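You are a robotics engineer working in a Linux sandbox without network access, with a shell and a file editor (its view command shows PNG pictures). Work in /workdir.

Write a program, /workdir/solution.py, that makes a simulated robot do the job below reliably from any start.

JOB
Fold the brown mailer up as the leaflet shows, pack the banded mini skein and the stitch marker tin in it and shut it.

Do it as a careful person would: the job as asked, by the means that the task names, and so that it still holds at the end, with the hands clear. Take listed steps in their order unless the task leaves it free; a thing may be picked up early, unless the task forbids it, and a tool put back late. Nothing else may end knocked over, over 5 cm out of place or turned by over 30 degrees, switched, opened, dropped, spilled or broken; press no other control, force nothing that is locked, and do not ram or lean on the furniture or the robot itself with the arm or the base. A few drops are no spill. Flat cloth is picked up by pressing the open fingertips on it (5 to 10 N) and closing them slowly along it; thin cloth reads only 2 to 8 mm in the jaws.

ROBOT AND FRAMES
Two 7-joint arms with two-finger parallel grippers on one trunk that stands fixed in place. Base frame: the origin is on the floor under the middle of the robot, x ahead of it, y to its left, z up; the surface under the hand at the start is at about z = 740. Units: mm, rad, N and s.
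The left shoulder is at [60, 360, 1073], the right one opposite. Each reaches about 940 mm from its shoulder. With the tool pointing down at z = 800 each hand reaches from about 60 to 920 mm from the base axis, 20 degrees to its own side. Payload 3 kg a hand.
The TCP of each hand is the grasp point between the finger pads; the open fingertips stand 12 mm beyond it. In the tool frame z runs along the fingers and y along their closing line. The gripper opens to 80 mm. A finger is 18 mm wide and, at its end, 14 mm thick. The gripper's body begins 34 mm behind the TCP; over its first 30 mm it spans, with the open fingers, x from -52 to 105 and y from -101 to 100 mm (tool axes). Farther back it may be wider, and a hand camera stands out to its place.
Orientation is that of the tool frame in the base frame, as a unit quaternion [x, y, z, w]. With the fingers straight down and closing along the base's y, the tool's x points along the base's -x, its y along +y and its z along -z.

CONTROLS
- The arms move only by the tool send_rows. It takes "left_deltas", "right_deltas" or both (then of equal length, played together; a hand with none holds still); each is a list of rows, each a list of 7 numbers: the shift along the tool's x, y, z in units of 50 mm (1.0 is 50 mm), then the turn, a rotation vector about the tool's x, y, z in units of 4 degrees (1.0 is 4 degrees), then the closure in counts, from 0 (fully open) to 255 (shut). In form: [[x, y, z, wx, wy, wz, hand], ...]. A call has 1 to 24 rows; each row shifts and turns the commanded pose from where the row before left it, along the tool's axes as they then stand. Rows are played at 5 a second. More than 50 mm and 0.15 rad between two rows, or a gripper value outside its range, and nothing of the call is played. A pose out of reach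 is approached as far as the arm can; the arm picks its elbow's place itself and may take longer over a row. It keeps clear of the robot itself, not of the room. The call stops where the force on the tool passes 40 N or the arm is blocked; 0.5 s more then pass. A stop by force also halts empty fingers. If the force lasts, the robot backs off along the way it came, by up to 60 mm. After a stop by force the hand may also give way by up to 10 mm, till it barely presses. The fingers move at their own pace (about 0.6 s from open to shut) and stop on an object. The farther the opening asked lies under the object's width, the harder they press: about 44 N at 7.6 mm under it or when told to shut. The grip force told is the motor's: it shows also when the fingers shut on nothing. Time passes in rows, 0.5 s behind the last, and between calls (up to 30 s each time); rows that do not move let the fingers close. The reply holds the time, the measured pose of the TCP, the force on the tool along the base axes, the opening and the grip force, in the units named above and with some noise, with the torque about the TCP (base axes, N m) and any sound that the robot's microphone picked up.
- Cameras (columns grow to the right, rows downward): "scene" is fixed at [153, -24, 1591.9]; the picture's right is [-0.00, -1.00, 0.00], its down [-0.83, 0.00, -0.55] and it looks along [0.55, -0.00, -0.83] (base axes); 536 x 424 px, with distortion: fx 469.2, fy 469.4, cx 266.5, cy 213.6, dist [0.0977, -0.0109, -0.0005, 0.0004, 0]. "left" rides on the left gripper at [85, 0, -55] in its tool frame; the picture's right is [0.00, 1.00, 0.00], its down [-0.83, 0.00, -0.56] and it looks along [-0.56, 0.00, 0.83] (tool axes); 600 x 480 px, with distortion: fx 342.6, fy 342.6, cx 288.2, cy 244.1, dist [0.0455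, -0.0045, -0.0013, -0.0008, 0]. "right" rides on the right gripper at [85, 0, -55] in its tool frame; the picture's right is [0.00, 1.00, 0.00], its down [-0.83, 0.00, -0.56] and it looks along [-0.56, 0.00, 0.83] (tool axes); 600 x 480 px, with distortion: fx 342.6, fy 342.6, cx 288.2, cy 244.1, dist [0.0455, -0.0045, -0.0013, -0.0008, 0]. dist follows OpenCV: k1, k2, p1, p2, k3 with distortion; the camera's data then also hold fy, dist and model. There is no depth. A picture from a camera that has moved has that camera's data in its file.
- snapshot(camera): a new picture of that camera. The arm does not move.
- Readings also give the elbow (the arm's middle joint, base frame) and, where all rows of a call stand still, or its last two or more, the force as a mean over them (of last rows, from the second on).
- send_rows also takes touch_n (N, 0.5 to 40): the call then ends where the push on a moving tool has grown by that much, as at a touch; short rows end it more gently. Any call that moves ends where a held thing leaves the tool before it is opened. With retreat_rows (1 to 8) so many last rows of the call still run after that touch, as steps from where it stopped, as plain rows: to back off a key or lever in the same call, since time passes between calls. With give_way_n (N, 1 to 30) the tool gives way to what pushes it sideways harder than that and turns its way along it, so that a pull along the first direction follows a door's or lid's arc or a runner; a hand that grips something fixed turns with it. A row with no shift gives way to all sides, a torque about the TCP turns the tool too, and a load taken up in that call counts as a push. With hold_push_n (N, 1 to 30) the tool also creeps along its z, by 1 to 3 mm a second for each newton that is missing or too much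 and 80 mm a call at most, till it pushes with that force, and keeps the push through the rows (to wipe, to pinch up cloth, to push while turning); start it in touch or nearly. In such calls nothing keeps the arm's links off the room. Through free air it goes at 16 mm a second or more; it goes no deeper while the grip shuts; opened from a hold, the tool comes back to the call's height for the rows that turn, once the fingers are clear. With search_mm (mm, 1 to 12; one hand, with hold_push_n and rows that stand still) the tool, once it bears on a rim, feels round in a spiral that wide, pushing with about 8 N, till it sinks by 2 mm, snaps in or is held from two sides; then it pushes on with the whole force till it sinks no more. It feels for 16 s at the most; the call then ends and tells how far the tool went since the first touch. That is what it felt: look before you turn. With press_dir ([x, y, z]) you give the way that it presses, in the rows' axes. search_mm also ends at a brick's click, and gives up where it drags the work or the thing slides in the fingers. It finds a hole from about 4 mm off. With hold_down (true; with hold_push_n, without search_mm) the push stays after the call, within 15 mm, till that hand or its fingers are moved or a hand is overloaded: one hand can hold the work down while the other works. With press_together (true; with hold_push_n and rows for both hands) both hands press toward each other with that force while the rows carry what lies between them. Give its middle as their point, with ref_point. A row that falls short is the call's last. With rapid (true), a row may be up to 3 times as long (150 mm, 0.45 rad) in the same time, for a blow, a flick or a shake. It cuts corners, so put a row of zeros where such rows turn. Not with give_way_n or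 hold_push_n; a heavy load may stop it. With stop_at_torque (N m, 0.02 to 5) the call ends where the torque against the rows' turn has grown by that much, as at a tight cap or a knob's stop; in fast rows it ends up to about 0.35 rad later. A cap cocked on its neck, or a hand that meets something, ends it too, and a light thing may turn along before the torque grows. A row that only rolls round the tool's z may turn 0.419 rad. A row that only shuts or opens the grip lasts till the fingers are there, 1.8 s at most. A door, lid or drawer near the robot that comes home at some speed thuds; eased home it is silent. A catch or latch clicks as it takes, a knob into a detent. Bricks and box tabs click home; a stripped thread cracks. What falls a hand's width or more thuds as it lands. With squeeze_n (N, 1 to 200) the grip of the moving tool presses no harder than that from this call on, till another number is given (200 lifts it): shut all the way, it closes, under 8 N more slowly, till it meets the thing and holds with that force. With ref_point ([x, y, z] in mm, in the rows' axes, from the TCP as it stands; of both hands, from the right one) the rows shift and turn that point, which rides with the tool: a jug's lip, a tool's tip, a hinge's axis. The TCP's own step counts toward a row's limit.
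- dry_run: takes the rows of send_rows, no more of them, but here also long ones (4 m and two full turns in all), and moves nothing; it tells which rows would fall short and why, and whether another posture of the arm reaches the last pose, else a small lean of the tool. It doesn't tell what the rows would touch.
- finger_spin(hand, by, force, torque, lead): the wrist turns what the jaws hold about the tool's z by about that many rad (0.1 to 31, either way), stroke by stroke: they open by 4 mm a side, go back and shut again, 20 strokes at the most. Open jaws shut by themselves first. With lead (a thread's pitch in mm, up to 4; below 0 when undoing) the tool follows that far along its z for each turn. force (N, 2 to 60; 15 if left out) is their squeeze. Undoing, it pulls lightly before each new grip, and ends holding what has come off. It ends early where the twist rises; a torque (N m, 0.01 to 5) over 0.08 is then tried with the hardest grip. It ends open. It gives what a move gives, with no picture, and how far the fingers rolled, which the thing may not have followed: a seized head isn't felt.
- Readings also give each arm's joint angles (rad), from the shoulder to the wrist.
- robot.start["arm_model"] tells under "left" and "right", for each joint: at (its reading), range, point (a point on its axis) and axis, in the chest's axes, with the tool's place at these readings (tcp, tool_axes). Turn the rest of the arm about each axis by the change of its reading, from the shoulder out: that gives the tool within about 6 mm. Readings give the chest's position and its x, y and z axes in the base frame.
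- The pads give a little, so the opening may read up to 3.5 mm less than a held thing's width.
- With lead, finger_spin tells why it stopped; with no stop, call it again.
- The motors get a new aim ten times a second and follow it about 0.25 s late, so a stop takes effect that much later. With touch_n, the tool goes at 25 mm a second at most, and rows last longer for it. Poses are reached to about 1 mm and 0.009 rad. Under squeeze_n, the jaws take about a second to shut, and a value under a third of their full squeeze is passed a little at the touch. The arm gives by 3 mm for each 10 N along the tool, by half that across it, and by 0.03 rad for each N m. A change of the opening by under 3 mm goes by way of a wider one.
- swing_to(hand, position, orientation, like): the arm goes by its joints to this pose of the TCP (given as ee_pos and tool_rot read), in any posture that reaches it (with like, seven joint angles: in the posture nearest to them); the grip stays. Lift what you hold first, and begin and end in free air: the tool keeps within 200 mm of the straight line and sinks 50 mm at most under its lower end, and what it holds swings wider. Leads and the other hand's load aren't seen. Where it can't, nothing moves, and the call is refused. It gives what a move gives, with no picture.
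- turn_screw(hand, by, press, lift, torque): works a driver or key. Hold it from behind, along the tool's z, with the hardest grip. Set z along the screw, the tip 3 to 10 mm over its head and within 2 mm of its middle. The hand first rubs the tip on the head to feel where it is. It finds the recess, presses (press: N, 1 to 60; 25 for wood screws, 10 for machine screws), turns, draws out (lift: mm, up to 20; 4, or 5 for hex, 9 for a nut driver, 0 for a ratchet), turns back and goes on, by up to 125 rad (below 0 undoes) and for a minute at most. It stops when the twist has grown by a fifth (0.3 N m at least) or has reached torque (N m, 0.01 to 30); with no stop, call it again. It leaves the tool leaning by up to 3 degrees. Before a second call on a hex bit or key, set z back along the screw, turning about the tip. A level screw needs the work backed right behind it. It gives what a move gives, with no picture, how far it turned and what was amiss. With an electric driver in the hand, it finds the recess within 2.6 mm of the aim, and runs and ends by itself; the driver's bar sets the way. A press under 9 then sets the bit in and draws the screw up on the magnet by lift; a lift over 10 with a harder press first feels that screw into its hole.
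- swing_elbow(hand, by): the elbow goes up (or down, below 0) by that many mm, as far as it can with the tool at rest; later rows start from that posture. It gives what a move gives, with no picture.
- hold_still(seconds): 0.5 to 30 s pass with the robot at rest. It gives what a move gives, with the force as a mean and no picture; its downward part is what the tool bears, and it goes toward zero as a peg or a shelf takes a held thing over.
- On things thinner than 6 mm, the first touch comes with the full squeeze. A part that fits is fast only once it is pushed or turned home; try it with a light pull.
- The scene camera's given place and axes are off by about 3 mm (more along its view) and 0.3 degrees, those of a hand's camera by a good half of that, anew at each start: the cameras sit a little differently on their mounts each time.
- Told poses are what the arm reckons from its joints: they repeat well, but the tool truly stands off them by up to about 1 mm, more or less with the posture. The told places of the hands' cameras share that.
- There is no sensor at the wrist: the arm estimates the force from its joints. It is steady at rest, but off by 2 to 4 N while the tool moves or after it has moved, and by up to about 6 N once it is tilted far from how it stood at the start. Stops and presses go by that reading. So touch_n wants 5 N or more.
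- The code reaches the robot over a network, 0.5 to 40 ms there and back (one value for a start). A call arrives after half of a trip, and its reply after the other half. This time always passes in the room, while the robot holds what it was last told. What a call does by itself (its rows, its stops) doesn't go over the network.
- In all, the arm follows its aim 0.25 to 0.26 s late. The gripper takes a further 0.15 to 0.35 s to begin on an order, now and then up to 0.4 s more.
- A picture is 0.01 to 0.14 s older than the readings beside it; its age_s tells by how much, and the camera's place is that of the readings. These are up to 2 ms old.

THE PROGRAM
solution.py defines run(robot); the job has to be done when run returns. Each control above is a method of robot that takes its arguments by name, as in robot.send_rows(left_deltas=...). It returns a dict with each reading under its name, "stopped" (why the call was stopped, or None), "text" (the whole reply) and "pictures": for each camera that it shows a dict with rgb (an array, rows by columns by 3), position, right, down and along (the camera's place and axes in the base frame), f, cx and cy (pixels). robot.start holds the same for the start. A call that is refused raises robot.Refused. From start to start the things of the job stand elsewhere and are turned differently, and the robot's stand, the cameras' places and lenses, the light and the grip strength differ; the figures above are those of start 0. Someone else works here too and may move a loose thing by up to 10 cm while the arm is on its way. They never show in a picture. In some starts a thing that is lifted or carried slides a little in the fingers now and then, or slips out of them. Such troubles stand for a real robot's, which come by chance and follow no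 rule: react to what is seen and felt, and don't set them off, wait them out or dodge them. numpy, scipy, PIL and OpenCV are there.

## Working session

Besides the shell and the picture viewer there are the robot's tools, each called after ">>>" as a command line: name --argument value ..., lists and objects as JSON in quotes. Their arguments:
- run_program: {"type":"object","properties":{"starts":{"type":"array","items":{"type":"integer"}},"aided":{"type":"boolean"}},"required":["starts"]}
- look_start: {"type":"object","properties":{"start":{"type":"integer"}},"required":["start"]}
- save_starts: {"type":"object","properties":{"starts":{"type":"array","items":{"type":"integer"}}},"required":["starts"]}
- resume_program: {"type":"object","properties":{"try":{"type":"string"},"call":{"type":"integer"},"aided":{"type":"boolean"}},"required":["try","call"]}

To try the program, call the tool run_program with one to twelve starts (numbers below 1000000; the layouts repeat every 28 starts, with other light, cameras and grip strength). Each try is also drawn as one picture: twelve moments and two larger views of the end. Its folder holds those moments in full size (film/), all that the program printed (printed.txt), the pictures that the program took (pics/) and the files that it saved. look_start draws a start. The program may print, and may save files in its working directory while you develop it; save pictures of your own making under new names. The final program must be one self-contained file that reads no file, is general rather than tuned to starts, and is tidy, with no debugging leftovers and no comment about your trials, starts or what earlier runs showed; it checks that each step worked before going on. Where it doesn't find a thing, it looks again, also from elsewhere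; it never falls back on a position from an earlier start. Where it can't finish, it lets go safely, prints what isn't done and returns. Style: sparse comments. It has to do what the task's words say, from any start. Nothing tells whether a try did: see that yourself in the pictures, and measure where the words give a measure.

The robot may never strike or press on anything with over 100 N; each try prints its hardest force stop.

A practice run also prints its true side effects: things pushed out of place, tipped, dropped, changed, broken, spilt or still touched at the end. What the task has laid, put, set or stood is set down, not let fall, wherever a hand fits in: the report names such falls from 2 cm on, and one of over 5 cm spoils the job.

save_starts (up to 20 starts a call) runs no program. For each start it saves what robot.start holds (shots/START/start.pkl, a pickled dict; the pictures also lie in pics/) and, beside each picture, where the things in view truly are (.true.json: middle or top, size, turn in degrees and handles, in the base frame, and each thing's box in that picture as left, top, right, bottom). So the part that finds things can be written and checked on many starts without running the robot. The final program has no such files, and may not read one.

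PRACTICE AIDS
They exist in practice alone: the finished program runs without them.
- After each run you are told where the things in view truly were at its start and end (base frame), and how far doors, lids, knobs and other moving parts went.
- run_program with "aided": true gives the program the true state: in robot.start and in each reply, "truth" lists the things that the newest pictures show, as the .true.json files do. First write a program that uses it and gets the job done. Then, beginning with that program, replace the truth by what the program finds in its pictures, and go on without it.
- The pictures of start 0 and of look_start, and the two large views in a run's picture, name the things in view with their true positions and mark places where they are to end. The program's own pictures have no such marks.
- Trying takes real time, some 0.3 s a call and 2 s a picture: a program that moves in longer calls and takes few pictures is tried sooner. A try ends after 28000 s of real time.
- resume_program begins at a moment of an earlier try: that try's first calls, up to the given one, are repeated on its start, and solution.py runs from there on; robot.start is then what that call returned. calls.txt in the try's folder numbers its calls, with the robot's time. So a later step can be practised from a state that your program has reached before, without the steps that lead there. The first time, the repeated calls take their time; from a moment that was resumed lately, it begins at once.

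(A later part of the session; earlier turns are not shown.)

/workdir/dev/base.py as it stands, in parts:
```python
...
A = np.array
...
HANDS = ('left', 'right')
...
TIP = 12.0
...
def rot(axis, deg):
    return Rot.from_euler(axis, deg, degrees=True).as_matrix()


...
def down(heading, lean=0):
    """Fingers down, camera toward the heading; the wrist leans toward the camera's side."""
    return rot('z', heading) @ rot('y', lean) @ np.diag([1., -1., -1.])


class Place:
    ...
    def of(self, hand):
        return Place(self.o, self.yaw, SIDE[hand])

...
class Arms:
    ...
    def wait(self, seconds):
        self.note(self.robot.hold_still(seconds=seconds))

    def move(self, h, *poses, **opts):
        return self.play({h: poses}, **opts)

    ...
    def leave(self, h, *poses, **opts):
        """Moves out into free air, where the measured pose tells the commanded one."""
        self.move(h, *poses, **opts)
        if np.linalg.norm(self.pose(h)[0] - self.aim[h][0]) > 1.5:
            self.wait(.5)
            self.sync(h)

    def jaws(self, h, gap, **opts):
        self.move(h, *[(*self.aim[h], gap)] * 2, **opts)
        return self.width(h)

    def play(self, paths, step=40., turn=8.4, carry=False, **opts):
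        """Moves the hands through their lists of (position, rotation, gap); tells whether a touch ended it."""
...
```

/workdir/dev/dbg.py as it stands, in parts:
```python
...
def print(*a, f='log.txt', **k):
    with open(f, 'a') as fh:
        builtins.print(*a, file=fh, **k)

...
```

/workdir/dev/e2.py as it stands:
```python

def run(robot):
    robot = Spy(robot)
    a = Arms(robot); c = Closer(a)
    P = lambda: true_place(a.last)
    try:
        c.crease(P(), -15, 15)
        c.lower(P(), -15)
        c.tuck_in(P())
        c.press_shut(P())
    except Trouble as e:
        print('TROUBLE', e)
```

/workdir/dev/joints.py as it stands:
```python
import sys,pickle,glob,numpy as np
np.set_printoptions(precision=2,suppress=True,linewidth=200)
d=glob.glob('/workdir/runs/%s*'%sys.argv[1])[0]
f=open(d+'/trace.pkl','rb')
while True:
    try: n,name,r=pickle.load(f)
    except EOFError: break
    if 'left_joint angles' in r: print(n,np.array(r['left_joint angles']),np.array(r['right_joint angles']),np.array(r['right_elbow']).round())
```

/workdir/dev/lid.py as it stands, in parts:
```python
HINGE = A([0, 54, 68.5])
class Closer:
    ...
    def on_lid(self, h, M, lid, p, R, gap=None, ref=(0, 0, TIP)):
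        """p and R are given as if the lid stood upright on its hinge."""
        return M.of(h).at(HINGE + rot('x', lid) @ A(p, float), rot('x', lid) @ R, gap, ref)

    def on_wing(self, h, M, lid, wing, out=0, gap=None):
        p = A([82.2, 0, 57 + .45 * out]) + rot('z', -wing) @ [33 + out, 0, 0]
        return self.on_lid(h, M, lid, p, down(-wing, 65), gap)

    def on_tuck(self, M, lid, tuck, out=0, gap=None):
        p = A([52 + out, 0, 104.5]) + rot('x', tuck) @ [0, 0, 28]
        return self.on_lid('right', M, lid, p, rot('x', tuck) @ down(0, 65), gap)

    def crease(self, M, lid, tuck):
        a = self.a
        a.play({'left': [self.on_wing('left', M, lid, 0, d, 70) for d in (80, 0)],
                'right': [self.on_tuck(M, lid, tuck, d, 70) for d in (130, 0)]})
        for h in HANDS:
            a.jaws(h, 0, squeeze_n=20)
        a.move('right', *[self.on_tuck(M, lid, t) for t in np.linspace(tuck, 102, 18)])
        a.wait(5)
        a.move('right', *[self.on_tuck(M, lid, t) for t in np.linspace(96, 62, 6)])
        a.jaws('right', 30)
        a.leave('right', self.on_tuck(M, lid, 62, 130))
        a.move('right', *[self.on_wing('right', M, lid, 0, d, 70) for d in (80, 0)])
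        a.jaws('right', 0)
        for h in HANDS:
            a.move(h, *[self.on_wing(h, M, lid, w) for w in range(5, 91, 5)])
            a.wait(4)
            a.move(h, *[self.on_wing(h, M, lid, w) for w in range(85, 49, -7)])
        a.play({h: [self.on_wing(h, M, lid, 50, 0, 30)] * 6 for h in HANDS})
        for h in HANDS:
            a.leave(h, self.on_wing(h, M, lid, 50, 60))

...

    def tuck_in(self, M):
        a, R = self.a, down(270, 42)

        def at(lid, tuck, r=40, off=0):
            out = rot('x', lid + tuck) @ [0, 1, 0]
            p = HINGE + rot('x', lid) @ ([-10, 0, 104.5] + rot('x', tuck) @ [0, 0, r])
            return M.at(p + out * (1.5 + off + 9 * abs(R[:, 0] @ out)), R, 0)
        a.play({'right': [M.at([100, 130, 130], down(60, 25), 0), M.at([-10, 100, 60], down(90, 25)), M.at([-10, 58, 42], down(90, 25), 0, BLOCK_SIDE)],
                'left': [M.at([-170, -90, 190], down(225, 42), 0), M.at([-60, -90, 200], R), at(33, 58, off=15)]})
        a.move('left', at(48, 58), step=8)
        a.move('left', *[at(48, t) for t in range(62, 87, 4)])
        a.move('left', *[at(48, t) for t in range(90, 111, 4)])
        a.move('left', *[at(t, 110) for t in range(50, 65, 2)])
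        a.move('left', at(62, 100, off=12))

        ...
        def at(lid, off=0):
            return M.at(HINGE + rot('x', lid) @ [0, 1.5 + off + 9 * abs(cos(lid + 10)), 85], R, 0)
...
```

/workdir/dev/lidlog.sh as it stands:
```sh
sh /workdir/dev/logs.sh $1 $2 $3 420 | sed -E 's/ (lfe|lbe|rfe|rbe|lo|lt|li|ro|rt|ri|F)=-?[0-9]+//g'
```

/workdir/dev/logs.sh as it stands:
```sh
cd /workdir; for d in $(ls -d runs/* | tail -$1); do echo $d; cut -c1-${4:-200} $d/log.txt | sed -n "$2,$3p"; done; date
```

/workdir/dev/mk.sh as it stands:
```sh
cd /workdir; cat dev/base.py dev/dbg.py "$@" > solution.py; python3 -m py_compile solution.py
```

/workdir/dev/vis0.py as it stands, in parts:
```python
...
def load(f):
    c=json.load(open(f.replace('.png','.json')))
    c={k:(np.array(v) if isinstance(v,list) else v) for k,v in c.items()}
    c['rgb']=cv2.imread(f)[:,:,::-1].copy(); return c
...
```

```bash
cd /workdir && python3 - <<'E'
s=open('dev/lid.py').read()
old=s[s.index("    def on_tuck"):s.index("        for h in HANDS:\n            a.move(h, *[self.on_wing(h, M, lid, w) for w in range(5")]
new='''    def on_tuck(self, M, lid, tuck, out=0, gap=None):
        p = A([52 + out, 0, 104.5]) + rot('x', tuck) @ [0, 0, 28]
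        return self.on_lid('left', M, lid, p, rot('x', tuck) @ down(0, 65), gap)

    def crease(self, M, lid, tuck):
        a = self.a
        a.play({'right': [self.on_wing('right', M, lid, 0, d, 70) for d in (80, 0)],
                'left': [self.on_tuck(M, lid, tuck, d, 70) for d in (130, 0)]})
        for h in HANDS:
            a.jaws(h, 0, squeeze_n=20)
        a.move('left', *[self.on_tuck(M, lid, t) for t in np.linspace(tuck, 102, 18)])
        a.wait(5)
        a.move('left', *[self.on_tuck(M, lid, t) for t in np.linspace(96, 62, 6)])
        a.jaws('left', 30)
        a.leave('left', self.on_tuck(M, lid, 62, 130))
        a.move('left', *[self.on_wing('left', M, lid, 0, d, 70) for d in (80, 0)])
        a.jaws('left', 0)
'''
open('dev/lid.py','w').write(s.replace(old,new))
E
sh dev/mk.sh dev/fold.py dev/lid.py dev/e2.py
```

```text
(no output)
```

>>> resume_program --try "runs/047_start55" --call 156 --aided true

```text
start 55: the program ran to its end; ended at 393 s after 15 calls; force stops 0; side effects: yarn box right dust is still touched; yarn box left dust is still touched; picture: runs/049_start55/film.png
truly, at the start (base frame, mm): brown mailer middle [535.0, -109.0, 741.0], turned -112.0 degrees; banded mini skein middle [793.0, 150.0, 752.0], turned 133.0 degrees; brown mailer inside top [539.0, -110.0, 743.0], turned -112.0 degrees; stitch marker tin middle [324.0, -184.0, 749.0], turned -124.0 degrees; brown mailer left inner wall middle [609.0, 77.0, 741.0], turned to 0.0 degrees (shut 90.0, open 0.0); brown mailer left wall top middle [596.0, 43.0, 741.0], turned to 0.0 degrees (shut 90.0, open 0.0); brown mailer left front ear middle [497.0, 29.0, 741.0], turned to -0.0 degrees (shut 90.0, open 0.0); brown mailer left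 outer wall middle [582.0, 9.0, 741.0], turned to -0.0 degrees (shut 90.0, open 0.0); brown mailer right inner wall middle [461.0, -295.0, 741.0], turned to 0.0 degrees (shut 90.0, open 0.0); brown mailer left back ear middle [657.0, -35.0, 741.0], turned to 0.0 degrees (shut 90.0, open 0.0); brown mailer right back ear middle [573.0, -246.0, 741.0], turned to 0.0 degrees (shut 90.0, open 0.0); brown mailer right wall top middle [475.0, -261.0, 741.0], turned to 0.0 degrees (shut 90.0, open 0.0); brown mailer right outer wall middle [488.0, -227.0, 741.0], turned to -0.0 degrees (shut 90.0, open 0.0); brown mailer right lid wing middle [657.0, -272.0, 741.0], turned to 0.0 degrees (shut 90.0, open 0.0); brown mailer front wall middle [454.0, -77.0, 741.0], turned to 0.0 degrees (shut 90.0, open 0.0); brown mailer right front ear middle [413.0, -183.0, 741.0], turned to -0.0 degrees (shut 90.0, open 0.0)
truly, at the end (base frame, mm): brown mailer middle [527.0, -86.0, 742.0], turned -109.0 degrees; banded mini skein middle [793.0, 150.0, 752.0], turned 133.0 degrees; brown mailer inside top [531.0, -87.0, 743.0], turned -109.0 degrees; brown mailer right lid wing middle [541.0, -189.0, 865.0], turned to 62.8 degrees (shut 90.0, open 0.0); brown mailer left lid wing middle [607.0, -10.0, 864.0], turned to 50.6 degrees (shut 90.0, open 0.0); brown mailer right wall top middle [498.0, -171.0, 809.0], turned to 88.7 degrees (shut 90.0, open 0.0); brown mailer left wall top middle [558.0, -1.0, 809.0], turned to 89.9 degrees (shut 90.0, open 0.0); brown mailer right back ear middle [527.0, -181.0, 774.0], turned to 89.5 degrees (shut 90.0, open 0.0); brown mailer left back ear middle [586.0, -11.0, 774.0], turned to 89.5 degrees (shut 90.0, open 0.0); brown mailer right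 outer wall middle [497.0, -174.0, 776.0], turned to 89.6 degrees (shut 90.0, open 0.0); brown mailer right inner wall middle [499.0, -167.0, 776.0], turned to 90.7 degrees (shut 90.0, open 0.0); brown mailer lid middle [592.0, -109.0, 859.0], turned to -13.4 degrees (shut 90.0, open 0.0); brown mailer left outer wall middle [559.0, 2.0, 775.0], turned to 89.6 degrees (shut 90.0, open 0.0); brown mailer left inner wall middle [556.0, -4.0, 776.0], turned to 89.5 degrees (shut 90.0, open 0.0); brown mailer tuck flap middle [585.0, -106.0, 932.0], turned to 58.2 degrees (shut 90.0, open 0.0); brown mailer left front ear middle [529.0, 9.0, 774.0], turned to 89.5 degrees (shut 90.0, open 0.0)
truly, parts that move: brown mailer left inner wall turns from 90 (shut) to 0 (open) degrees: 0 at the start, 0 to 89.5 on the way, 89.5 at the end; brown mailer left wall top turns from 90 (shut) to 0 (open) degrees: 0 at the start, 0 to 89.9 on the way, 89.9 at the end; brown mailer left front ear turns from 90 (shut) to 0 (open) degrees: -0 at the start, -0 to 89.5 on the way, 89.5 at the end; brown mailer left outer wall turns from 90 (shut) to 0 (open) degrees: -0 at the start, -0 to 89.6 on the way, 89.6 at the end; brown mailer right inner wall turns from 90 (shut) to 0 (open) degrees: 0 at the start, 0 to 90.7 on the way, 90.7 at the end; brown mailer left back ear turns from 90 (shut) to 0 (open) degrees: 0 at the start, 0 to 89.5 on the way, 89.5 at the end; brown mailer right back ear turns from 90 (shut) to 0 (open) degrees: 0 at the start, 0 to 89.5 on the way, 89.5 at the end; brown mailer right wall top turns from 90 (shut) to 0 (open) degrees: 0 at the start, 0 to 88.7 on the way, 88.7 at the end
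```

```bash
cd /workdir && sh dev/lidlog.sh 1 1 60; python3 dev/joints.py 049 | cut -c1-110 | head -20
```

```text
runs/049_start55
1 344s crease l(-53 81 197.2)F(-2 -1 -1)w69.6 r(115 68 123.6)F(1 -3 1)w69.9 B=89 lid=-14 tuck=15 lw=1 | 528 -85 741 y-109 t0 
2 349s crease l(-53 82 197.2)F(-2 -0 -1)w2.9 B=89 lid=-14 tuck=15 lw=1 | 527 -85 742 y-109 t0 
3 354s crease r(114 69 123.6)F(1 -3 1)w2.6 B=89 lid=-14 tuck=15 lw=1 | 527 -85 742 y-109 t0 
4 358s crease l(-53 54 171.3)F(-4 4 4)w2.9 lid=-14 tuck=101 lw=1 | 527 -85 742 y-109 t0 
5 364s crease lid=-14 tuck=101 lw=1 | 527 -85 741 y-109 t0 
6 365s crease l(-53 61 188.2)F(-1 -1 1)w2.6 B=89 lid=-14 tuck=62 lw=1 | 527 -85 742 y-109 t0 
7 367s crease l(-52 61 188.0)F(-0 -2 -2)w29.6 B=89 lid=-14 tuck=58 lw=1 | 527 -85 742 y-109 t0 
8 368s leave l(-183 60 188.4)F(-0 0 -1)w29.6 B=89 lid=-14 tuck=58 lw=1 | 527 -85 742 y-109 t0 
9 369s leave B=89 lid=-14 tuck=58 lw=1 | 527 -85 742 y-109 t0 
10 372s crease l(-116 70 123.4)F(-2 -1 -0)w69.6 lid=-14 tuck=58 lw=1 | 527 -85 742 y-109 t0 
11 377s crease l(-116 70 123.4)F(-1 -1 1)w2.9 lid=-14 tuck=58 | 527 -85 742 y-109 t0 
12 383s crease l(-82 39 133.2)F(-2 -3 4)w2.6 lid=-14 tuck=58 lw=90 | 527 -85 742 y-109 t0 
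13 388s crease lid=-14 tuck=58 lw=90 | 527 -85 742 y-109 t0 
14 390s crease l(-104 45 131.5)F(-0 0 4)w2.9 lid=-13 tuck=58 lw=51 | 527 -85 742 y-110 t1 
15 393s crease r(97 41 130.8)F(4 -1 1)w2.6 lid=-13 tuck=58 lw=51 rw=63 | 527 -86 742 y-109 t0 right hand out of reach, approached as far as the arm can: row 14 (row 14: the arm would meet the other arm; short by 4.0 mm and 0
TROUBLE out of reach: row 14 (row 14: the arm would meet the other arm; short by 4.0 mm and 0.087 rad)
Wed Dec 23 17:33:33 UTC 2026
1 [-0.41  1.02  1.06  1.72  0.42  0.78 -1.87] [ 0.89  0.59 -0.94  2.37  1.78  1.52 -2.35] [ 248. -236. 1310.]
2 [-0.41  1.02  1.06  1.72  0.42  0.78 -1.87] [ 0.89  0.58 -0.94  2.37  1.78  1.52 -2.35] [ 248. -236. 1310.]
3 [-0.41  1.02  1.06  1.72  0.42  0.78 -1.87] [ 0.89  0.59 -0.94  2.37  1.78  1.51 -2.35] [ 248. -236. 1310.]
4 [-0.75  1.72  1.39  2.1   0.33  0.1  -3.65] [ 0.89  0.58 -0.94  2.37  1.78  1.51 -2.35] [ 247. -236. 1310.]
5 [-0.75  1.72  1.39  2.1   0.33  0.1  -3.65] [ 0.89  0.58 -0.94  2.37  1.78  1.51 -2.35] [ 247. -236. 1310.]
6 [-0.61  1.21  1.28  2.02  0.6   0.27 -2.91] [ 0.89  0.58 -0.94  2.37  1.78  1.51 -2.35] [ 248. -236. 1310.]
7 [-0.62  1.21  1.29  2.03  0.6   0.27 -2.91] [ 0.89  0.58 -0.94  2.37  1.78  1.51 -2.35] [ 248. -236. 1310.]
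8 [-0.83  1.11  1.22  2.02  0.56  0.54 -2.91] [ 0.89  0.58 -0.94  2.37  1.78  1.51 -2.35] [ 248. -236. 1310.]
9 [-0.83  1.11  1.22  2.02  0.56  0.54 -2.91] [ 0.89  0.58 -0.94  2.37  1.78  1.51 -2.35] [ 248. -236. 1310.]
10 [-0.35  1.05  0.84  1.6   0.49  1.02 -1.8 ] [ 0.89  0.58 -0.94  2.37  1.78  1.51 -2.35] [ 248. -236. 1310.]
11 [-0.35  1.05  0.84  1.6   0.49  1.02 -1.8 ] [ 0.89  0.58 -0.94  2.37  1.78  1.51 -2.35] [ 248. -236. 1310.]
12 [ 1.8   1.07 -1.08  1.98  2.35  0.23 -1.28] [ 0.89  0.58 -0.94  2.37  1.78  1.51 -2.35] [ 248. -236. 1310.]
13 [ 1.8   1.07 -1.08  1.98  2.35  0.23 -1.28] [ 0.89  0.58 -0.94  2.37  1.78  1.51 -2.35] [ 248. -236. 1310.]
14 [ 1.62  1.   -1.2   2.15  2.3   1.15 -1.8 ] [ 0.89  0.58 -0.94  2.37  1.78  1.51 -2.35] [ 248. -236. 1310.]
15 [ 1.62  1.   -1.2   2.15  2.31  1.15 -1.81] [ 1.82  0.69 -1.25  2.5   2.85  0.42 -1.98] [  82. -127. 1300.]
```

```bash
cd /workdir && ls runs | tail -22 | tr '\n' ' '; python3 dev/joints.py 031 | cut -c1-110 | sed -n '8,45p'; python3 - <<'E'
s=open('/workdir/dev/lid.py').read()
old=s[s.index("    def on_wing"):s.index("    def tuck_in")]
new='''    def on_wing(self, h, M, lid, wing, up=0, gap=None):
        p = A([82.2, 0, 60 + up]) + rot('z', -wing) @ [35 + .7 * up, 0, 0]
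        return self.on_lid(h, M, lid, p, down(-wing, 35), gap)

    def on_tuck(self, M, lid, tuck, r=45):
        p = HINGE + rot('x', lid) @ ([35, 0, 104.5] + rot('x', tuck) @ [0, 1.5, r])
        return M.of('left').at(p, down(0), 0, (0, 14, TIP))

    def crease(self, M, lid, tuck):
        a = self.a
        a.play({h: [self.on_wing(h, M, lid, 0, d, 60) for d in (70, 0)] for h in HANDS})
        a.play({h: [(*a.aim[h], 0)] * 2 for h in HANDS}, squeeze_n=200)
        for h in HANDS:
            a.move(h, *[self.on_wing(h, M, lid, w) for w in range(6, 91, 6)])
            a.wait(4)
            a.move(h, *[self.on_wing(h, M, lid, w) for w in range(82, 41, -8)])
        a.jaws('left', 30)
        a.leave('left', self.on_wing('left', M, lid, 42, 50))
        a.move('left', self.on_wing('left', M, lid, 0, 90), self.on_tuck(M, lid, -40, 90), self.on_tuck(M, lid, tuck - 25))
        a.move('left', *[self.on_tuck(M, lid, t) for t in np.linspace(tuck - 10, 102, 20)])
        a.wait(5)
        a.move('left', *[self.on_tuck(M, lid, t) for t in (90, 75, 60, 45)], self.on_tuck(M, lid, 30, 70))
        a.jaws('right', 30)
        a.leave('right', self.on_wing('right', M, lid, 42, 50))

    def lower(self, M, lid):
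        a, gap = self.a, 40

        def both(*stops, **opts):
            a.play({h: [self.on_lid(h, M, t, [x, -29, s], rot('x', -min(20, t + 10)) @ down(35, 50), gap, (-9, gap / 2, TIP))
                        for t, x, s in stops] for h in HANDS}, **opts)
        both((lid, 160, 150), (lid, 135, 78))
        both((lid, 80, 78), step=5)
        both(*[(t, 80, 78) for t in np.linspace(lid, 20, 10)])
        both(*[(t, 80, 78) for t in np.linspace(23, 36, 4)])
        both(*[(t, 80, 78) for t in np.linspace(39, 52, 4)])
        a.wait(4)
        both((52, 100, 78), (48, 170, 90))

'''
open('/workdir/dev/lid.py','w').write(s.replace(old,new))
E
sh dev/mk.sh dev/fold.py dev/lid.py dev/e2.py
```

```text
028_start55 029_start55 030_start55 031_start55 032_start55 033_start55 034_start55 035_start55 036_start55 037_start55 038_start55 039_start55 040_start55 041_start55 042_start55 043_start55 044_start55 045_start55 046_start55 047_start55 048_start55 049_start55 8 [ 0.67  0.54  0.13  2.31 -0.23  0.3   0.65] [ 0.35  1.23 -0.18  0.93  0.2   0.99  0.53] [ 371. -264. 1104.]
9 [ 0.67  0.54  0.13  2.31 -0.23  0.3   0.65] [ 0.34  1.23 -0.18  0.93  0.2   0.99  0.53] [ 371. -264. 1101.]
10 [ 0.67  0.55  0.13  2.29 -0.22  0.31  0.64] [ 0.35  1.21 -0.18  0.97  0.2   0.97  0.53] [ 369. -262. 1108.]
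11 [ 0.67  0.55  0.13  2.28 -0.22  0.32  0.64] [ 0.36  1.19 -0.18  1.    0.2   0.95  0.53] [ 368. -260. 1114.]
12 [ 0.67  0.53  0.13  2.31 -0.22  0.32  0.64] [ 0.36  1.19 -0.18  1.01  0.2   0.95  0.53] [ 368. -260. 1114.]
13 [ 0.66  0.54  0.14  2.27 -0.22  0.34  0.63] [ 0.36  1.19 -0.18  1.    0.2   0.95  0.53] [ 368. -261. 1114.]
14 [ 0.66  0.54  0.14  2.27 -0.22  0.34  0.63] [ 0.39  1.02 -0.18  1.2   0.19  0.92  0.53] [ 354. -254. 1168.]
15 [ 0.67  0.52  0.13  2.32 -0.22  0.31  0.65] [ 0.35  1.14 -0.18  1.    0.19  1.01  0.53] [ 366. -262. 1132.]
16 [ 1.56  0.72 -0.67  2.5  -0.34 -0.34  1.08] [-0.18  0.65  0.59  1.99 -0.04  0.96 -2.4 ] [ 311. -360. 1282.]
17 [ 1.56  0.72 -0.67  2.5  -0.34 -0.34  1.08] [-0.15  0.76  0.55  1.96 -0.08  0.89 -2.39] [ 333. -357. 1252.]
18 [ 1.56  0.72 -0.67  2.5  -0.34 -0.34  1.08] [-0.14  0.77  0.54  1.96 -0.09  0.89 -2.39] [ 334. -357. 1251.]
19 [ 1.56  0.72 -0.67  2.5  -0.34 -0.34  1.08] [-0.14  0.77  0.54  1.96 -0.09  0.89 -2.39] [ 334. -357. 1250.]
20 [ 1.54  0.72 -0.68  2.47 -0.34 -0.34  1.07] [-0.14  0.77  0.54  1.95 -0.09  0.89 -2.39] [ 334. -357. 1250.]
21 [ 1.57  0.93 -0.79  2.28 -0.18 -0.46  1.03] [-0.14  0.77  0.54  1.95 -0.09  0.89 -2.38] [ 335. -357. 1250.]
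22 [ 1.15  0.71 -0.44  2.17 -0.44 -0.13  0.96] [-0.14  0.77  0.54  1.95 -0.09  0.89 -2.39] [ 335. -357. 1250.]
23 [ 1.15  0.71 -0.44  2.17 -0.44 -0.13  0.96] [-0.16  0.72  0.56  1.97 -0.07  0.91 -2.38] [ 325. -359. 1264.]
24 [ 1.15  0.71 -0.43  2.17 -0.44 -0.13  0.96] [ 0.21  1.01  0.07  1.33 -0.08  0.81 -0.92] [ 363. -289. 1172.]
25 [ 1.15  0.71 -0.43  2.17 -0.43 -0.13  0.96] [ 0.23  0.86  0.08  1.52 -0.09  0.76 -0.88] [ 344. -288. 1218.]
26 [ 1.15  0.71 -0.43  2.17 -0.43 -0.13  0.96] [ 0.23  0.85  0.08  1.51 -0.08  0.78 -0.89] [ 344. -289. 1218.]
27 [ 1.14  0.71 -0.43  2.17 -0.43 -0.13  0.96] [ 0.23  0.86  0.08  1.5  -0.09  0.79 -0.88] [ 344. -288. 1218.]
28 [ 1.14  0.71 -0.43  2.17 -0.43 -0.13  0.96] [ 0.27  0.54  0.08  1.72 -0.05  0.89 -0.85] [ 283. -292. 1302.]
29 [ 1.14  0.71 -0.43  2.17 -0.43 -0.13  0.96] [ 0.35  0.17  0.15  2.14 -0.03  0.83 -0.69] [ 182. -302. 1370.]
30 [ 1.14  0.71 -0.43  2.17 -0.43 -0.13  0.96] [ 0.35  0.17  0.15  2.14 -0.03  0.83 -0.69] [ 182. -302. 1370.]
31 [ 1.14  0.71 -0.43  2.17 -0.43 -0.13  0.96] [ 0.28  0.39  0.11  1.86 -0.05  0.9  -0.81] [ 245. -297. 1334.]
32 [ 1.14  0.71 -0.43  2.17 -0.43 -0.13  0.96] [ 0.28  0.39  0.11  1.86 -0.05  0.9  -0.81] [ 245. -297. 1335.]
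33 [ 1.14  0.71 -0.43  2.17 -0.43 -0.13  0.96] [ 0.28  0.33  0.12  1.84 -0.04  0.97 -0.81] [ 231. -301. 1345.]
34 [ 1.15  0.71 -0.43  2.17 -0.43 -0.13  0.96] [-0.01  1.07  0.44  1.24 -0.07  1.3  -2.45] [ 374. -329. 1159.]
35 [ 1.15  0.71 -0.43  2.17 -0.43 -0.13  0.96] [-0.06  0.95  0.5   1.47  0.06  1.36 -2.44] [ 361. -338. 1197.]
36 [ 1.59  0.9  -0.8   2.32 -0.18 -0.47  1.  ] [ 0.    0.74  0.47  1.88 -0.04  0.87 -2.34] [ 327. -322. 1258.]
37 [ 1.59  0.9  -0.8   2.32 -0.18 -0.47  1.  ] [ 0.01  0.74  0.47  1.89 -0.04  0.86 -2.33] [ 328. -321. 1256.]
38 [ 1.75  0.87 -0.83  2.5  -0.08 -0.53  0.99] [-0.04  1.09  0.48  1.23  0.02  1.47 -2.45] [ 375. -334. 1154.]
39 [-0.14  0.34  0.46  2.35 -0.3   0.51 -1.03] [-0.18  0.16  0.13  2.58 -0.04  0.39 -1.58] [ 192. -374. 1371.]
40 [-0.02  0.72  0.38  2.   -0.51  0.52 -1.22] [ 0.05  0.35  0.02  2.74 -0.16  0.05 -0.98] [ 245. -349. 1342.]
41 [-0.02  0.73  0.37  1.99 -0.51  0.52 -1.22] [ 0.05  0.35  0.02  2.74 -0.16  0.05 -0.98] [ 245. -349. 1342.]
42 [-0.02  0.73  0.37  1.99 -0.51  0.52 -1.22] [ 0.05  0.36  0.02  2.73 -0.16  0.04 -0.97] [ 249. -349. 1339.]
43 [-0.01  0.73  0.37  1.99 -0.51  0.52 -1.21] [ 0.06  0.36  0.02  2.73 -0.16  0.04 -0.96] [ 249. -347. 1339.]
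44 [-0.01  0.72  0.37  1.99 -0.51  0.52 -1.2 ] [ 0.07  0.37  0.02  2.73 -0.16  0.05 -0.96] [ 249. -345. 1339.]
45 [-0.02  0.71  0.38  2.   -0.5   0.52 -1.22] [ 0.07  0.37  0.02  2.72 -0.16  0.05 -0.95] [ 250. -344. 1338.]
```

>>> resume_program --try "runs/047_start55" --call 156 --aided true

```text
start 55: the program ran to its end; ended at 407 s after 24 calls; force stops 0; side effects: none; picture: runs/050_start55/film.png
truly, at the start (base frame, mm): brown mailer middle [535.0, -109.0, 741.0], turned -112.0 degrees; banded mini skein middle [793.0, 150.0, 752.0], turned 133.0 degrees; brown mailer inside top [539.0, -110.0, 743.0], turned -112.0 degrees; stitch marker tin middle [324.0, -184.0, 749.0], turned -124.0 degrees; brown mailer left inner wall middle [609.0, 77.0, 741.0], turned to 0.0 degrees (shut 90.0, open 0.0); brown mailer left wall top middle [596.0, 43.0, 741.0], turned to 0.0 degrees (shut 90.0, open 0.0); brown mailer left front ear middle [497.0, 29.0, 741.0], turned to -0.0 degrees (shut 90.0, open 0.0); brown mailer left outer wall middle [582.0, 9.0, 741.0], turned to -0.0 degrees (shut 90.0, open 0.0); brown mailer right inner wall middle [461.0, -295.0, 741.0], turned to 0.0 degrees (shut 90.0, open 0.0); brown mailer left back ear middle [657.0, -35.0, 741.0], turned to 0.0 degrees (shut 90.0, open 0.0); brown mailer right back ear middle [573.0, -246.0, 741.0], turned to 0.0 degrees (shut 90.0, open 0.0); brown mailer right wall top middle [475.0, -261.0, 741.0], turned to 0.0 degrees (shut 90.0, open 0.0); brown mailer right outer wall middle [488.0, -227.0, 741.0], turned to -0.0 degrees (shut 90.0, open 0.0); brown mailer right lid wing middle [657.0, -272.0, 741.0], turned to 0.0 degrees (shut 90.0, open 0.0); brown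 mailer front wall middle [454.0, -77.0, 741.0], turned to 0.0 degrees (shut 90.0, open 0.0); brown mailer right front ear middle [413.0, -183.0, 741.0], turned to -0.0 degrees (shut 90.0, open 0.0)
truly, at the end (base frame, mm): brown mailer middle [425.0, -47.0, 741.0], turned -80.0 degrees; banded mini skein middle [793.0, 150.0, 752.0], turned 133.0 degrees; stitch marker tin middle [314.0, -180.0, 749.0], turned -125.0 degrees; brown mailer lid middle [492.0, -36.0, 859.0], turned to -13.2 degrees (shut 90.0, open 0.0); brown mailer back wall middle [478.0, -38.0, 775.0], turned to 88.9 degrees (shut 90.0, open 0.0); brown mailer left back ear middle [440.0, 47.0, 774.0], turned to 89.5 degrees (shut 90.0, open 0.0); brown mailer left lid wing middle [457.0, 57.0, 864.0], turned to 50.0 degrees (shut 90.0, open 0.0); brown mailer right back ear middle [470.0, -131.0, 774.0], turned to 89.5 degrees (shut 90.0, open 0.0); brown mailer tuck flap middle [503.0, -34.0, 940.0], turned to 16.4 degrees (shut 90.0, open 0.0); brown mailer left wall top middle [409.0, 41.0, 809.0], turned to 89.9 degrees (shut 90.0, open 0.0); brown mailer right lid wing middle [490.0, -136.0, 864.0], turned to 49.4 degrees (shut 90.0, open 0.0); brown mailer left inner wall middle [410.0, 38.0, 776.0], turned to 89.5 degrees (shut 90.0, open 0.0); brown mailer left outer wall middle [409.0, 45.0, 775.0], turned to 89.6 degrees (shut 90.0, open 0.0); brown mailer right wall top middle [440.0, -136.0, 809.0], turned to 88.7 degrees (shut 90.0, open 0.0); brown mailer right inner wall middle [439.0, -133.0, 776.0], turned to 90.7 degrees (shut 90.0, open 0.0); brown mailer right outer wall middle [440.0, -140.0, 775.0], turned to 89.6 degrees (shut 90.0, open 0.0)
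truly, parts that move: brown mailer left inner wall turns from 90 (shut) to 0 (open) degrees: 0 at the start, 0 to 89.5 on the way, 89.5 at the end; brown mailer left wall top turns from 90 (shut) to 0 (open) degrees: 0 at the start, 0 to 89.9 on the way, 89.9 at the end; brown mailer left front ear turns from 90 (shut) to 0 (open) degrees: -0 at the start, -0 to 89.5 on the way, 89.5 at the end; brown mailer left outer wall turns from 90 (shut) to 0 (open) degrees: -0 at the start, -0 to 89.6 on the way, 89.6 at the end; brown mailer right inner wall turns from 90 (shut) to 0 (open) degrees: 0 at the start, 0 to 90.7 on the way, 90.7 at the end; brown mailer left back ear turns from 90 (shut) to 0 (open) degrees: 0 at the start, 0 to 89.5 on the way, 89.5 at the end; brown mailer right back ear turns from 90 (shut) to 0 (open) degrees: 0 at the start, 0 to 89.5 on the way, 89.5 at the end; brown mailer right wall top turns from 90 (shut) to 0 (open) degrees: 0 at the start, 0 to 88.7 on the way, 88.7 at the end
```

```bash
cd /workdir && sh dev/lidlog.sh 1 1 60; python3 dev/joints.py 050 | cut -c1-110 | head -40
```

```text
runs/050_start55
1 343s crease l(-118 70 127.1)F(-2 -1 -0)w59.4 r(116 69 125.9)F(3 -3 1)w59.7 lid=-14 tuck=15 lw=1 | 528 -85 741 y-109 t0 
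2 344s crease l(-119 70 126.5)F(-1 -1 -1)w2.6 r(116 70 126.0)F(2 -4 1)w2.6 lid=-14 tuck=15 | 527 -85 742 y-109 t0 
3 348s crease l(-84 35 136.1)F(4 -1 -2)w2.6 lid=-14 tuck=15 lw=90 | 527 -85 742 y-110 t0 
4 352s crease lid=-14 tuck=15 lw=90 | 527 -85 742 y-110 t0 
5 354s crease l(-109 48 133.3)F(4 -1 4)w2.6 lid=-14 tuck=15 lw=42 | 527 -85 742 y-109 t0 
6 358s crease r(82 36 135.9)F(0 0 -1)w2.6 lid=-14 tuck=15 lw=44 rw=89 | 528 -84 742 y-110 t0 
7 362s crease lid=-14 tuck=15 lw=44 rw=89 | 527 -84 742 y-110 t0 
8 364s crease r(106 49 133.3)F(2 -0 -0)w2.6 lid=-14 tuck=15 lw=43 rw=41 | 527 -85 742 y-110 t0 
9 365s crease l(-110 46 133.5)F(-2 0 -1)w30.7 lid=-14 tuck=15 lw=44 rw=41 | 527 -85 742 y-110 t0 
10 366s leave l(-136 35 187.0)F(-1 -2 -2)w30.7 B=89 lid=-14 tuck=15 lw=44 rw=41 | 527 -85 742 y-110 t0 
11 370s crease l(-36 118 210.3)F(-1 -0 -0)w0.0 B=89 lid=-15 tuck=15 lw=44 rw=41 | 526 -85 742 y-109 t0 
12 374s crease l(-35 92 182.4)F(-6 3 16)w0.0 B=89 lid=-13 tuck=36 lw=44 rw=58 | 498 -99 743 y-92 t1 
13 380s crease B=89 lid=-13 tuck=36 lw=44 rw=59 | 498 -101 742 y-92 t0 
14 382s crease l(-36 89 238.3)F(-1 1 -0)w0.0 B=89 lid=-15 tuck=17 lw=44 rw=45 | 519 -87 742 y-106 t0 
15 384s crease r(105 49 133.2)F(1 -1 0)w30.4 B=89 lid=-15 tuck=17 lw=44 rw=45 | 519 -87 741 y-106 t0 
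16 385s leave r(131 38 186.7)F(1 -1 2)w30.4 B=89 lid=-15 tuck=17 lw=44 rw=45 | 519 -87 741 y-106 t0 
17 388s both l(-129 64 141.7)F(-4 0 -1)w40.0 r(128 63 141.6)F(1 -3 3)w39.4 lid=-15 tuck=17 lw=44 rw=45 | 519 -87 741 y-106 t0 
18 391s both l(-41 109 141.5)F(-3 0 -1)w40.0 r(101 74 141.7)F(2 -3 4)w39.4 B=89 lid=-15 tuck=16 lw=50 rw=53 | 491 -69 741 y-93 t0 
19 393s both l(-34 100 125.9)F(-1 2 -2)w40.0 r(108 64 125.5)F(0 -2 3)w39.7 B=89 lid=-13 tuck=16 lw=50 rw=51 | 458 -52 742 y-92 t0 
20 395s both l(-27 104 113.9)F(-2 1 -0)w40.0 r(114 57 113.4)F(2 -3 2)w39.4 B=89 lid=-13 tuck=16 lw=50 rw=50 | 443 -48 741 y-88 t0 
21 396s both l(-12 115 99.1)F(-2 -0 1)w40.0 r(120 49 98.2)F(0 -2 0)w39.4 B=89 lid=-13 tuck=16 lw=50 rw=49 | 425 -47 741 y-80 t0 
22 401s lower B=89 lid=-13 tuck=16 lw=50 rw=49 | 425 -47 741 y-80 t0 
23 402s both l(-97 147 110.3)F(0 -0 -0)w40.0 r(197 3 110.3)F(-1 -3 1)w39.4 B=89 lid=-13 tuck=16 lw=50 rw=49 | 425 -47 741 y-80 t0 
24 407s tuck_in l(-67 -89 198.1)F(-1 1 1)w0.0 r(-10 100 60.1)F(-1 -1 1)w0.0 B=89 lid=-13 tuck=16 lw=50 rw=49 | 425 -47 741 y-80 t0 left hand out of reach, approached as far as the arm can: row 20 (row 20: joint 5, 6 at its end (1 is at the shoulder); short by 8
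TROUBLE out of reach: row 20 (row 20: joint 5, 6 at its end (1 is at the shoulder); short by 8.0 mm and 0.052 rad)
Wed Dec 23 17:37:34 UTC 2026
1 [-0.15  0.89  0.72  1.55  0.11  1.05 -1.48] [ 1.13  0.52 -1.07  2.28  1.35  1.15 -2.  ] [ 207. -216. 1327.]
2 [-0.15  0.89  0.72  1.55  0.11  1.05 -1.48] [ 1.13  0.52 -1.07  2.28  1.35  1.15 -2.  ] [ 207. -216. 1327.]
3 [ 0.84  0.45 -0.21  2.1  -0.08  0.27  0.4 ] [ 1.13  0.52 -1.07  2.28  1.35  1.15 -2.  ] [ 207. -217. 1327.]
4 [ 0.84  0.45 -0.21  2.1  -0.08  0.27  0.4 ] [ 1.13  0.52 -1.07  2.28  1.35  1.15 -2.  ] [ 207. -217. 1327.]
5 [-0.05  0.57  0.61  2.01  0.26  0.44 -0.89] [ 1.13  0.52 -1.07  2.28  1.35  1.15 -2.  ] [ 207. -216. 1327.]
6 [-0.06  0.57  0.61  2.01  0.26  0.43 -0.89] [ 1.88  0.82 -1.32  2.44  1.15  0.53  0.04] [  61. -101. 1273.]
7 [-0.06  0.57  0.61  2.01  0.26  0.43 -0.89] [ 1.88  0.82 -1.31  2.44  1.15  0.53  0.03] [  61. -101. 1273.]
8 [-0.06  0.57  0.61  2.01  0.26  0.44 -0.89] [ 1.55  0.39 -1.18  2.48  1.53  0.54 -1.37] [ 140. -214. 1354.]
9 [-0.05  0.57  0.61  2.01  0.26  0.44 -0.89] [ 1.55  0.38 -1.19  2.48  1.53  0.54 -1.36] [ 140. -214. 1354.]
10 [-0.16  0.43  0.67  2.05  0.31  0.54 -0.92] [ 1.55  0.38 -1.19  2.48  1.53  0.54 -1.36] [ 140. -215. 1354.]
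11 [ 0.33  0.78  0.47  1.27 -0.35  1.18 -1.08] [ 1.55  0.38 -1.18  2.48  1.53  0.54 -1.37] [ 140. -215. 1355.]
12 [ 0.26  0.6   0.5   1.65 -0.34  0.97 -1.03] [ 1.55  0.39 -1.19  2.48  1.51  0.53 -1.36] [ 139. -213. 1354.]
13 [ 0.26  0.61  0.5   1.65 -0.34  0.97 -1.02] [ 1.55  0.39 -1.19  2.48  1.51  0.53 -1.36] [ 139. -214. 1354.]
14 [ 0.28  0.62  0.51  1.47 -0.31  1.13 -1.06] [ 1.54  0.38 -1.18  2.48  1.54  0.53 -1.38] [ 140. -215. 1355.]
15 [ 0.28  0.62  0.51  1.47 -0.31  1.13 -1.06] [ 1.54  0.38 -1.18  2.48  1.54  0.53 -1.38] [ 140. -215. 1355.]
16 [ 0.28  0.62  0.51  1.47 -0.31  1.13 -1.06] [ 2.15  0.23 -1.83  2.59  1.23  0.48 -1.18] [  99. -274. 1386.]
17 [-0.13  1.12  0.75  1.18  0.15  1.58 -1.96] [ 2.25 -0.67 -2.22  2.12  0.4   1.08 -2.09] [ 258. -502. 1291.]
18 [-0.06  1.14  0.77  1.16  0.16  1.53 -1.91] [ 2.35 -0.72 -2.21  2.07  0.41  1.02 -2.02] [ 279. -488. 1278.]
19 [-0.22  0.96  0.84  1.61  0.14  1.19 -2.05] [ 2.28 -0.61 -2.11  2.31  0.49  0.77 -2.19] [ 254. -479. 1307.]
20 [-0.32  0.84  0.9   1.89  0.12  0.83 -2.22] [ 2.19 -0.58 -1.98  2.49  0.54  0.42 -2.37] [ 238. -478. 1320.]
21 [-0.4   0.81  0.96  2.11  0.09  0.45 -2.38] [ 2.18 -0.67 -1.9   2.63  0.57  0.   -2.56] [ 248. -492. 1305.]
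22 [-0.4   0.81  0.95  2.11  0.09  0.45 -2.38] [ 2.19 -0.67 -1.9   2.63  0.57  0.   -2.56] [ 248. -492. 1305.]
23 [-0.6   0.77  0.99  2.13  0.09  0.64 -2.45] [ 1.77 -0.56 -1.74  2.74  0.53  0.24 -2.62] [ 175. -521. 1333.]
24 [-0.83 -0.65  2.01  2.16  2.86 -0.57 -1.46] [ 2.86 -1.11 -2.08  1.7  -0.74  1.33 -2.29] [ 369. -374. 1177.]
```

```bash
cd /workdir && head -c 1500 runs/050_start55/calls.txt; echo; tail -3 runs/050_start55/calls.txt | cut -c1-400; python3 - <<'E'
import pickle
f=open('runs/050_start55/trace.pkl','rb')
n,name,r=pickle.load(f)
print(r['text'])
E
```

```text
1 3.5 s send_rows
2 4.8 s send_rows
3 6.1 s send_rows
4 7.2 s send_rows
5 8.5 s send_rows
6 11.3 s send_rows
7 13.4 s send_rows
8 15.9 s send_rows
9 18.8 s send_rows
10 19.9 s send_rows
11 21.6 s send_rows
12 25.5 s send_rows
13 27.8 s send_rows
14 31.1 s send_rows
15 32.0 s send_rows
16 37.1 s send_rows
17 38.2 s send_rows
18 40.3 s send_rows
19 41.6 s send_rows
20 43.3 s send_rows
21 46.2 s send_rows
22 48.7 s send_rows
23 49.4 s send_rows
24 53.4 s send_rows
25 55.7 s send_rows
26 56.5 s send_rows
27 62.1 s send_rows
28 64.2 s send_rows
29 67.0 s send_rows
30 69.5 s hold_still
31 71.6 s send_rows
32 74.1 s send_rows
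33 74.8 s send_rows
34 79.5 s send_rows
35 81.6 s send_rows
36 85.9 s send_rows
37 92.4 s hold_still
38 94.5 s send_rows
39 98.5 s send_rows
40 100.0 s send_rows
41 103.1 s send_rows
42 103.8 s send_rows
43 105.2 s send_rows
44 110.5 s send_rows
45 112.7 s send_rows
46 115.2 s send_rows
47 117.3 s send_rows
48 120.1 s send_rows
49 120.8 s send_rows
50 122.0 s send_rows
51 123.1 s send_rows
52 127.4 s send_rows
53 129.1 s send_rows
54 130.4 s send_rows
55 135.9 s hold_still
56 139.1 s send_rows
57 140.4 s send_rows
58 145.7 s send_rows
59 147.0 s send_rows
60 148.3 s send_rows
61 150.2 s send_rows
62 153.3 s send_rows
63 154.5 s send_rows
64 155.8 s send_rows
65 161.2 s send_rows
66 162.9 s send_rows
67 165.4 s send_rows
68 166.9 s send_rows
69 169.6 s send_rows
70 170.5 s send_rows
71 171.7 s send_rows
72 172.8 s send_rows
73 174.7 s send_rows
74 176.4 s send_r
178 400.6 s hold_still
179 401.8 s send_rows
180 407.0 s send_rows
time: 342.8
left_ee_pos: [637.2, 9.8, 876.6]
left_tool_rot: [0.746, 0.583, -0.315, 0.073]
left_wrist_force: [-0.5, 2.0, -0.5]
left_moment: [0.06, 0.09, -0.05]
left_width: 59.4
left_gripper_force: 0.2
left_joint angles: [-0.155, 0.887, 0.716, 1.548, 0.11, 1.052, -1.478]
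left_elbow: [349.2, 350.9, 1224.1]
right_ee_pos: [555.6, -224.9, 875.4]
right_tool_rot: [-0.52, 0.792, 0.274, 0.167]
right_wrist_force: [-4.2, -1.5, 1.4]
right_moment: [0.13, -0.47, -0.26]
right_width: 59.7
right_gripper_force: 0.0
right_joint angles: [1.133, 0.524, -1.068, 2.281, 1.349, 1.154, -2.002]
right_elbow: [207.0, -215.9, 1327.1]
left joints allow a turn about the tool's z of: [2.618, -3.84]
right joints allow a turn about the tool's z of: [4.014, -1.571]
chest position: [-0.3, 0.1, 1072.8]
chest axes: [[1.0, 0.0, 0.0002], [0.0, 1.0, 0.0], [-0.0002, 0.0, 1.0]]
```

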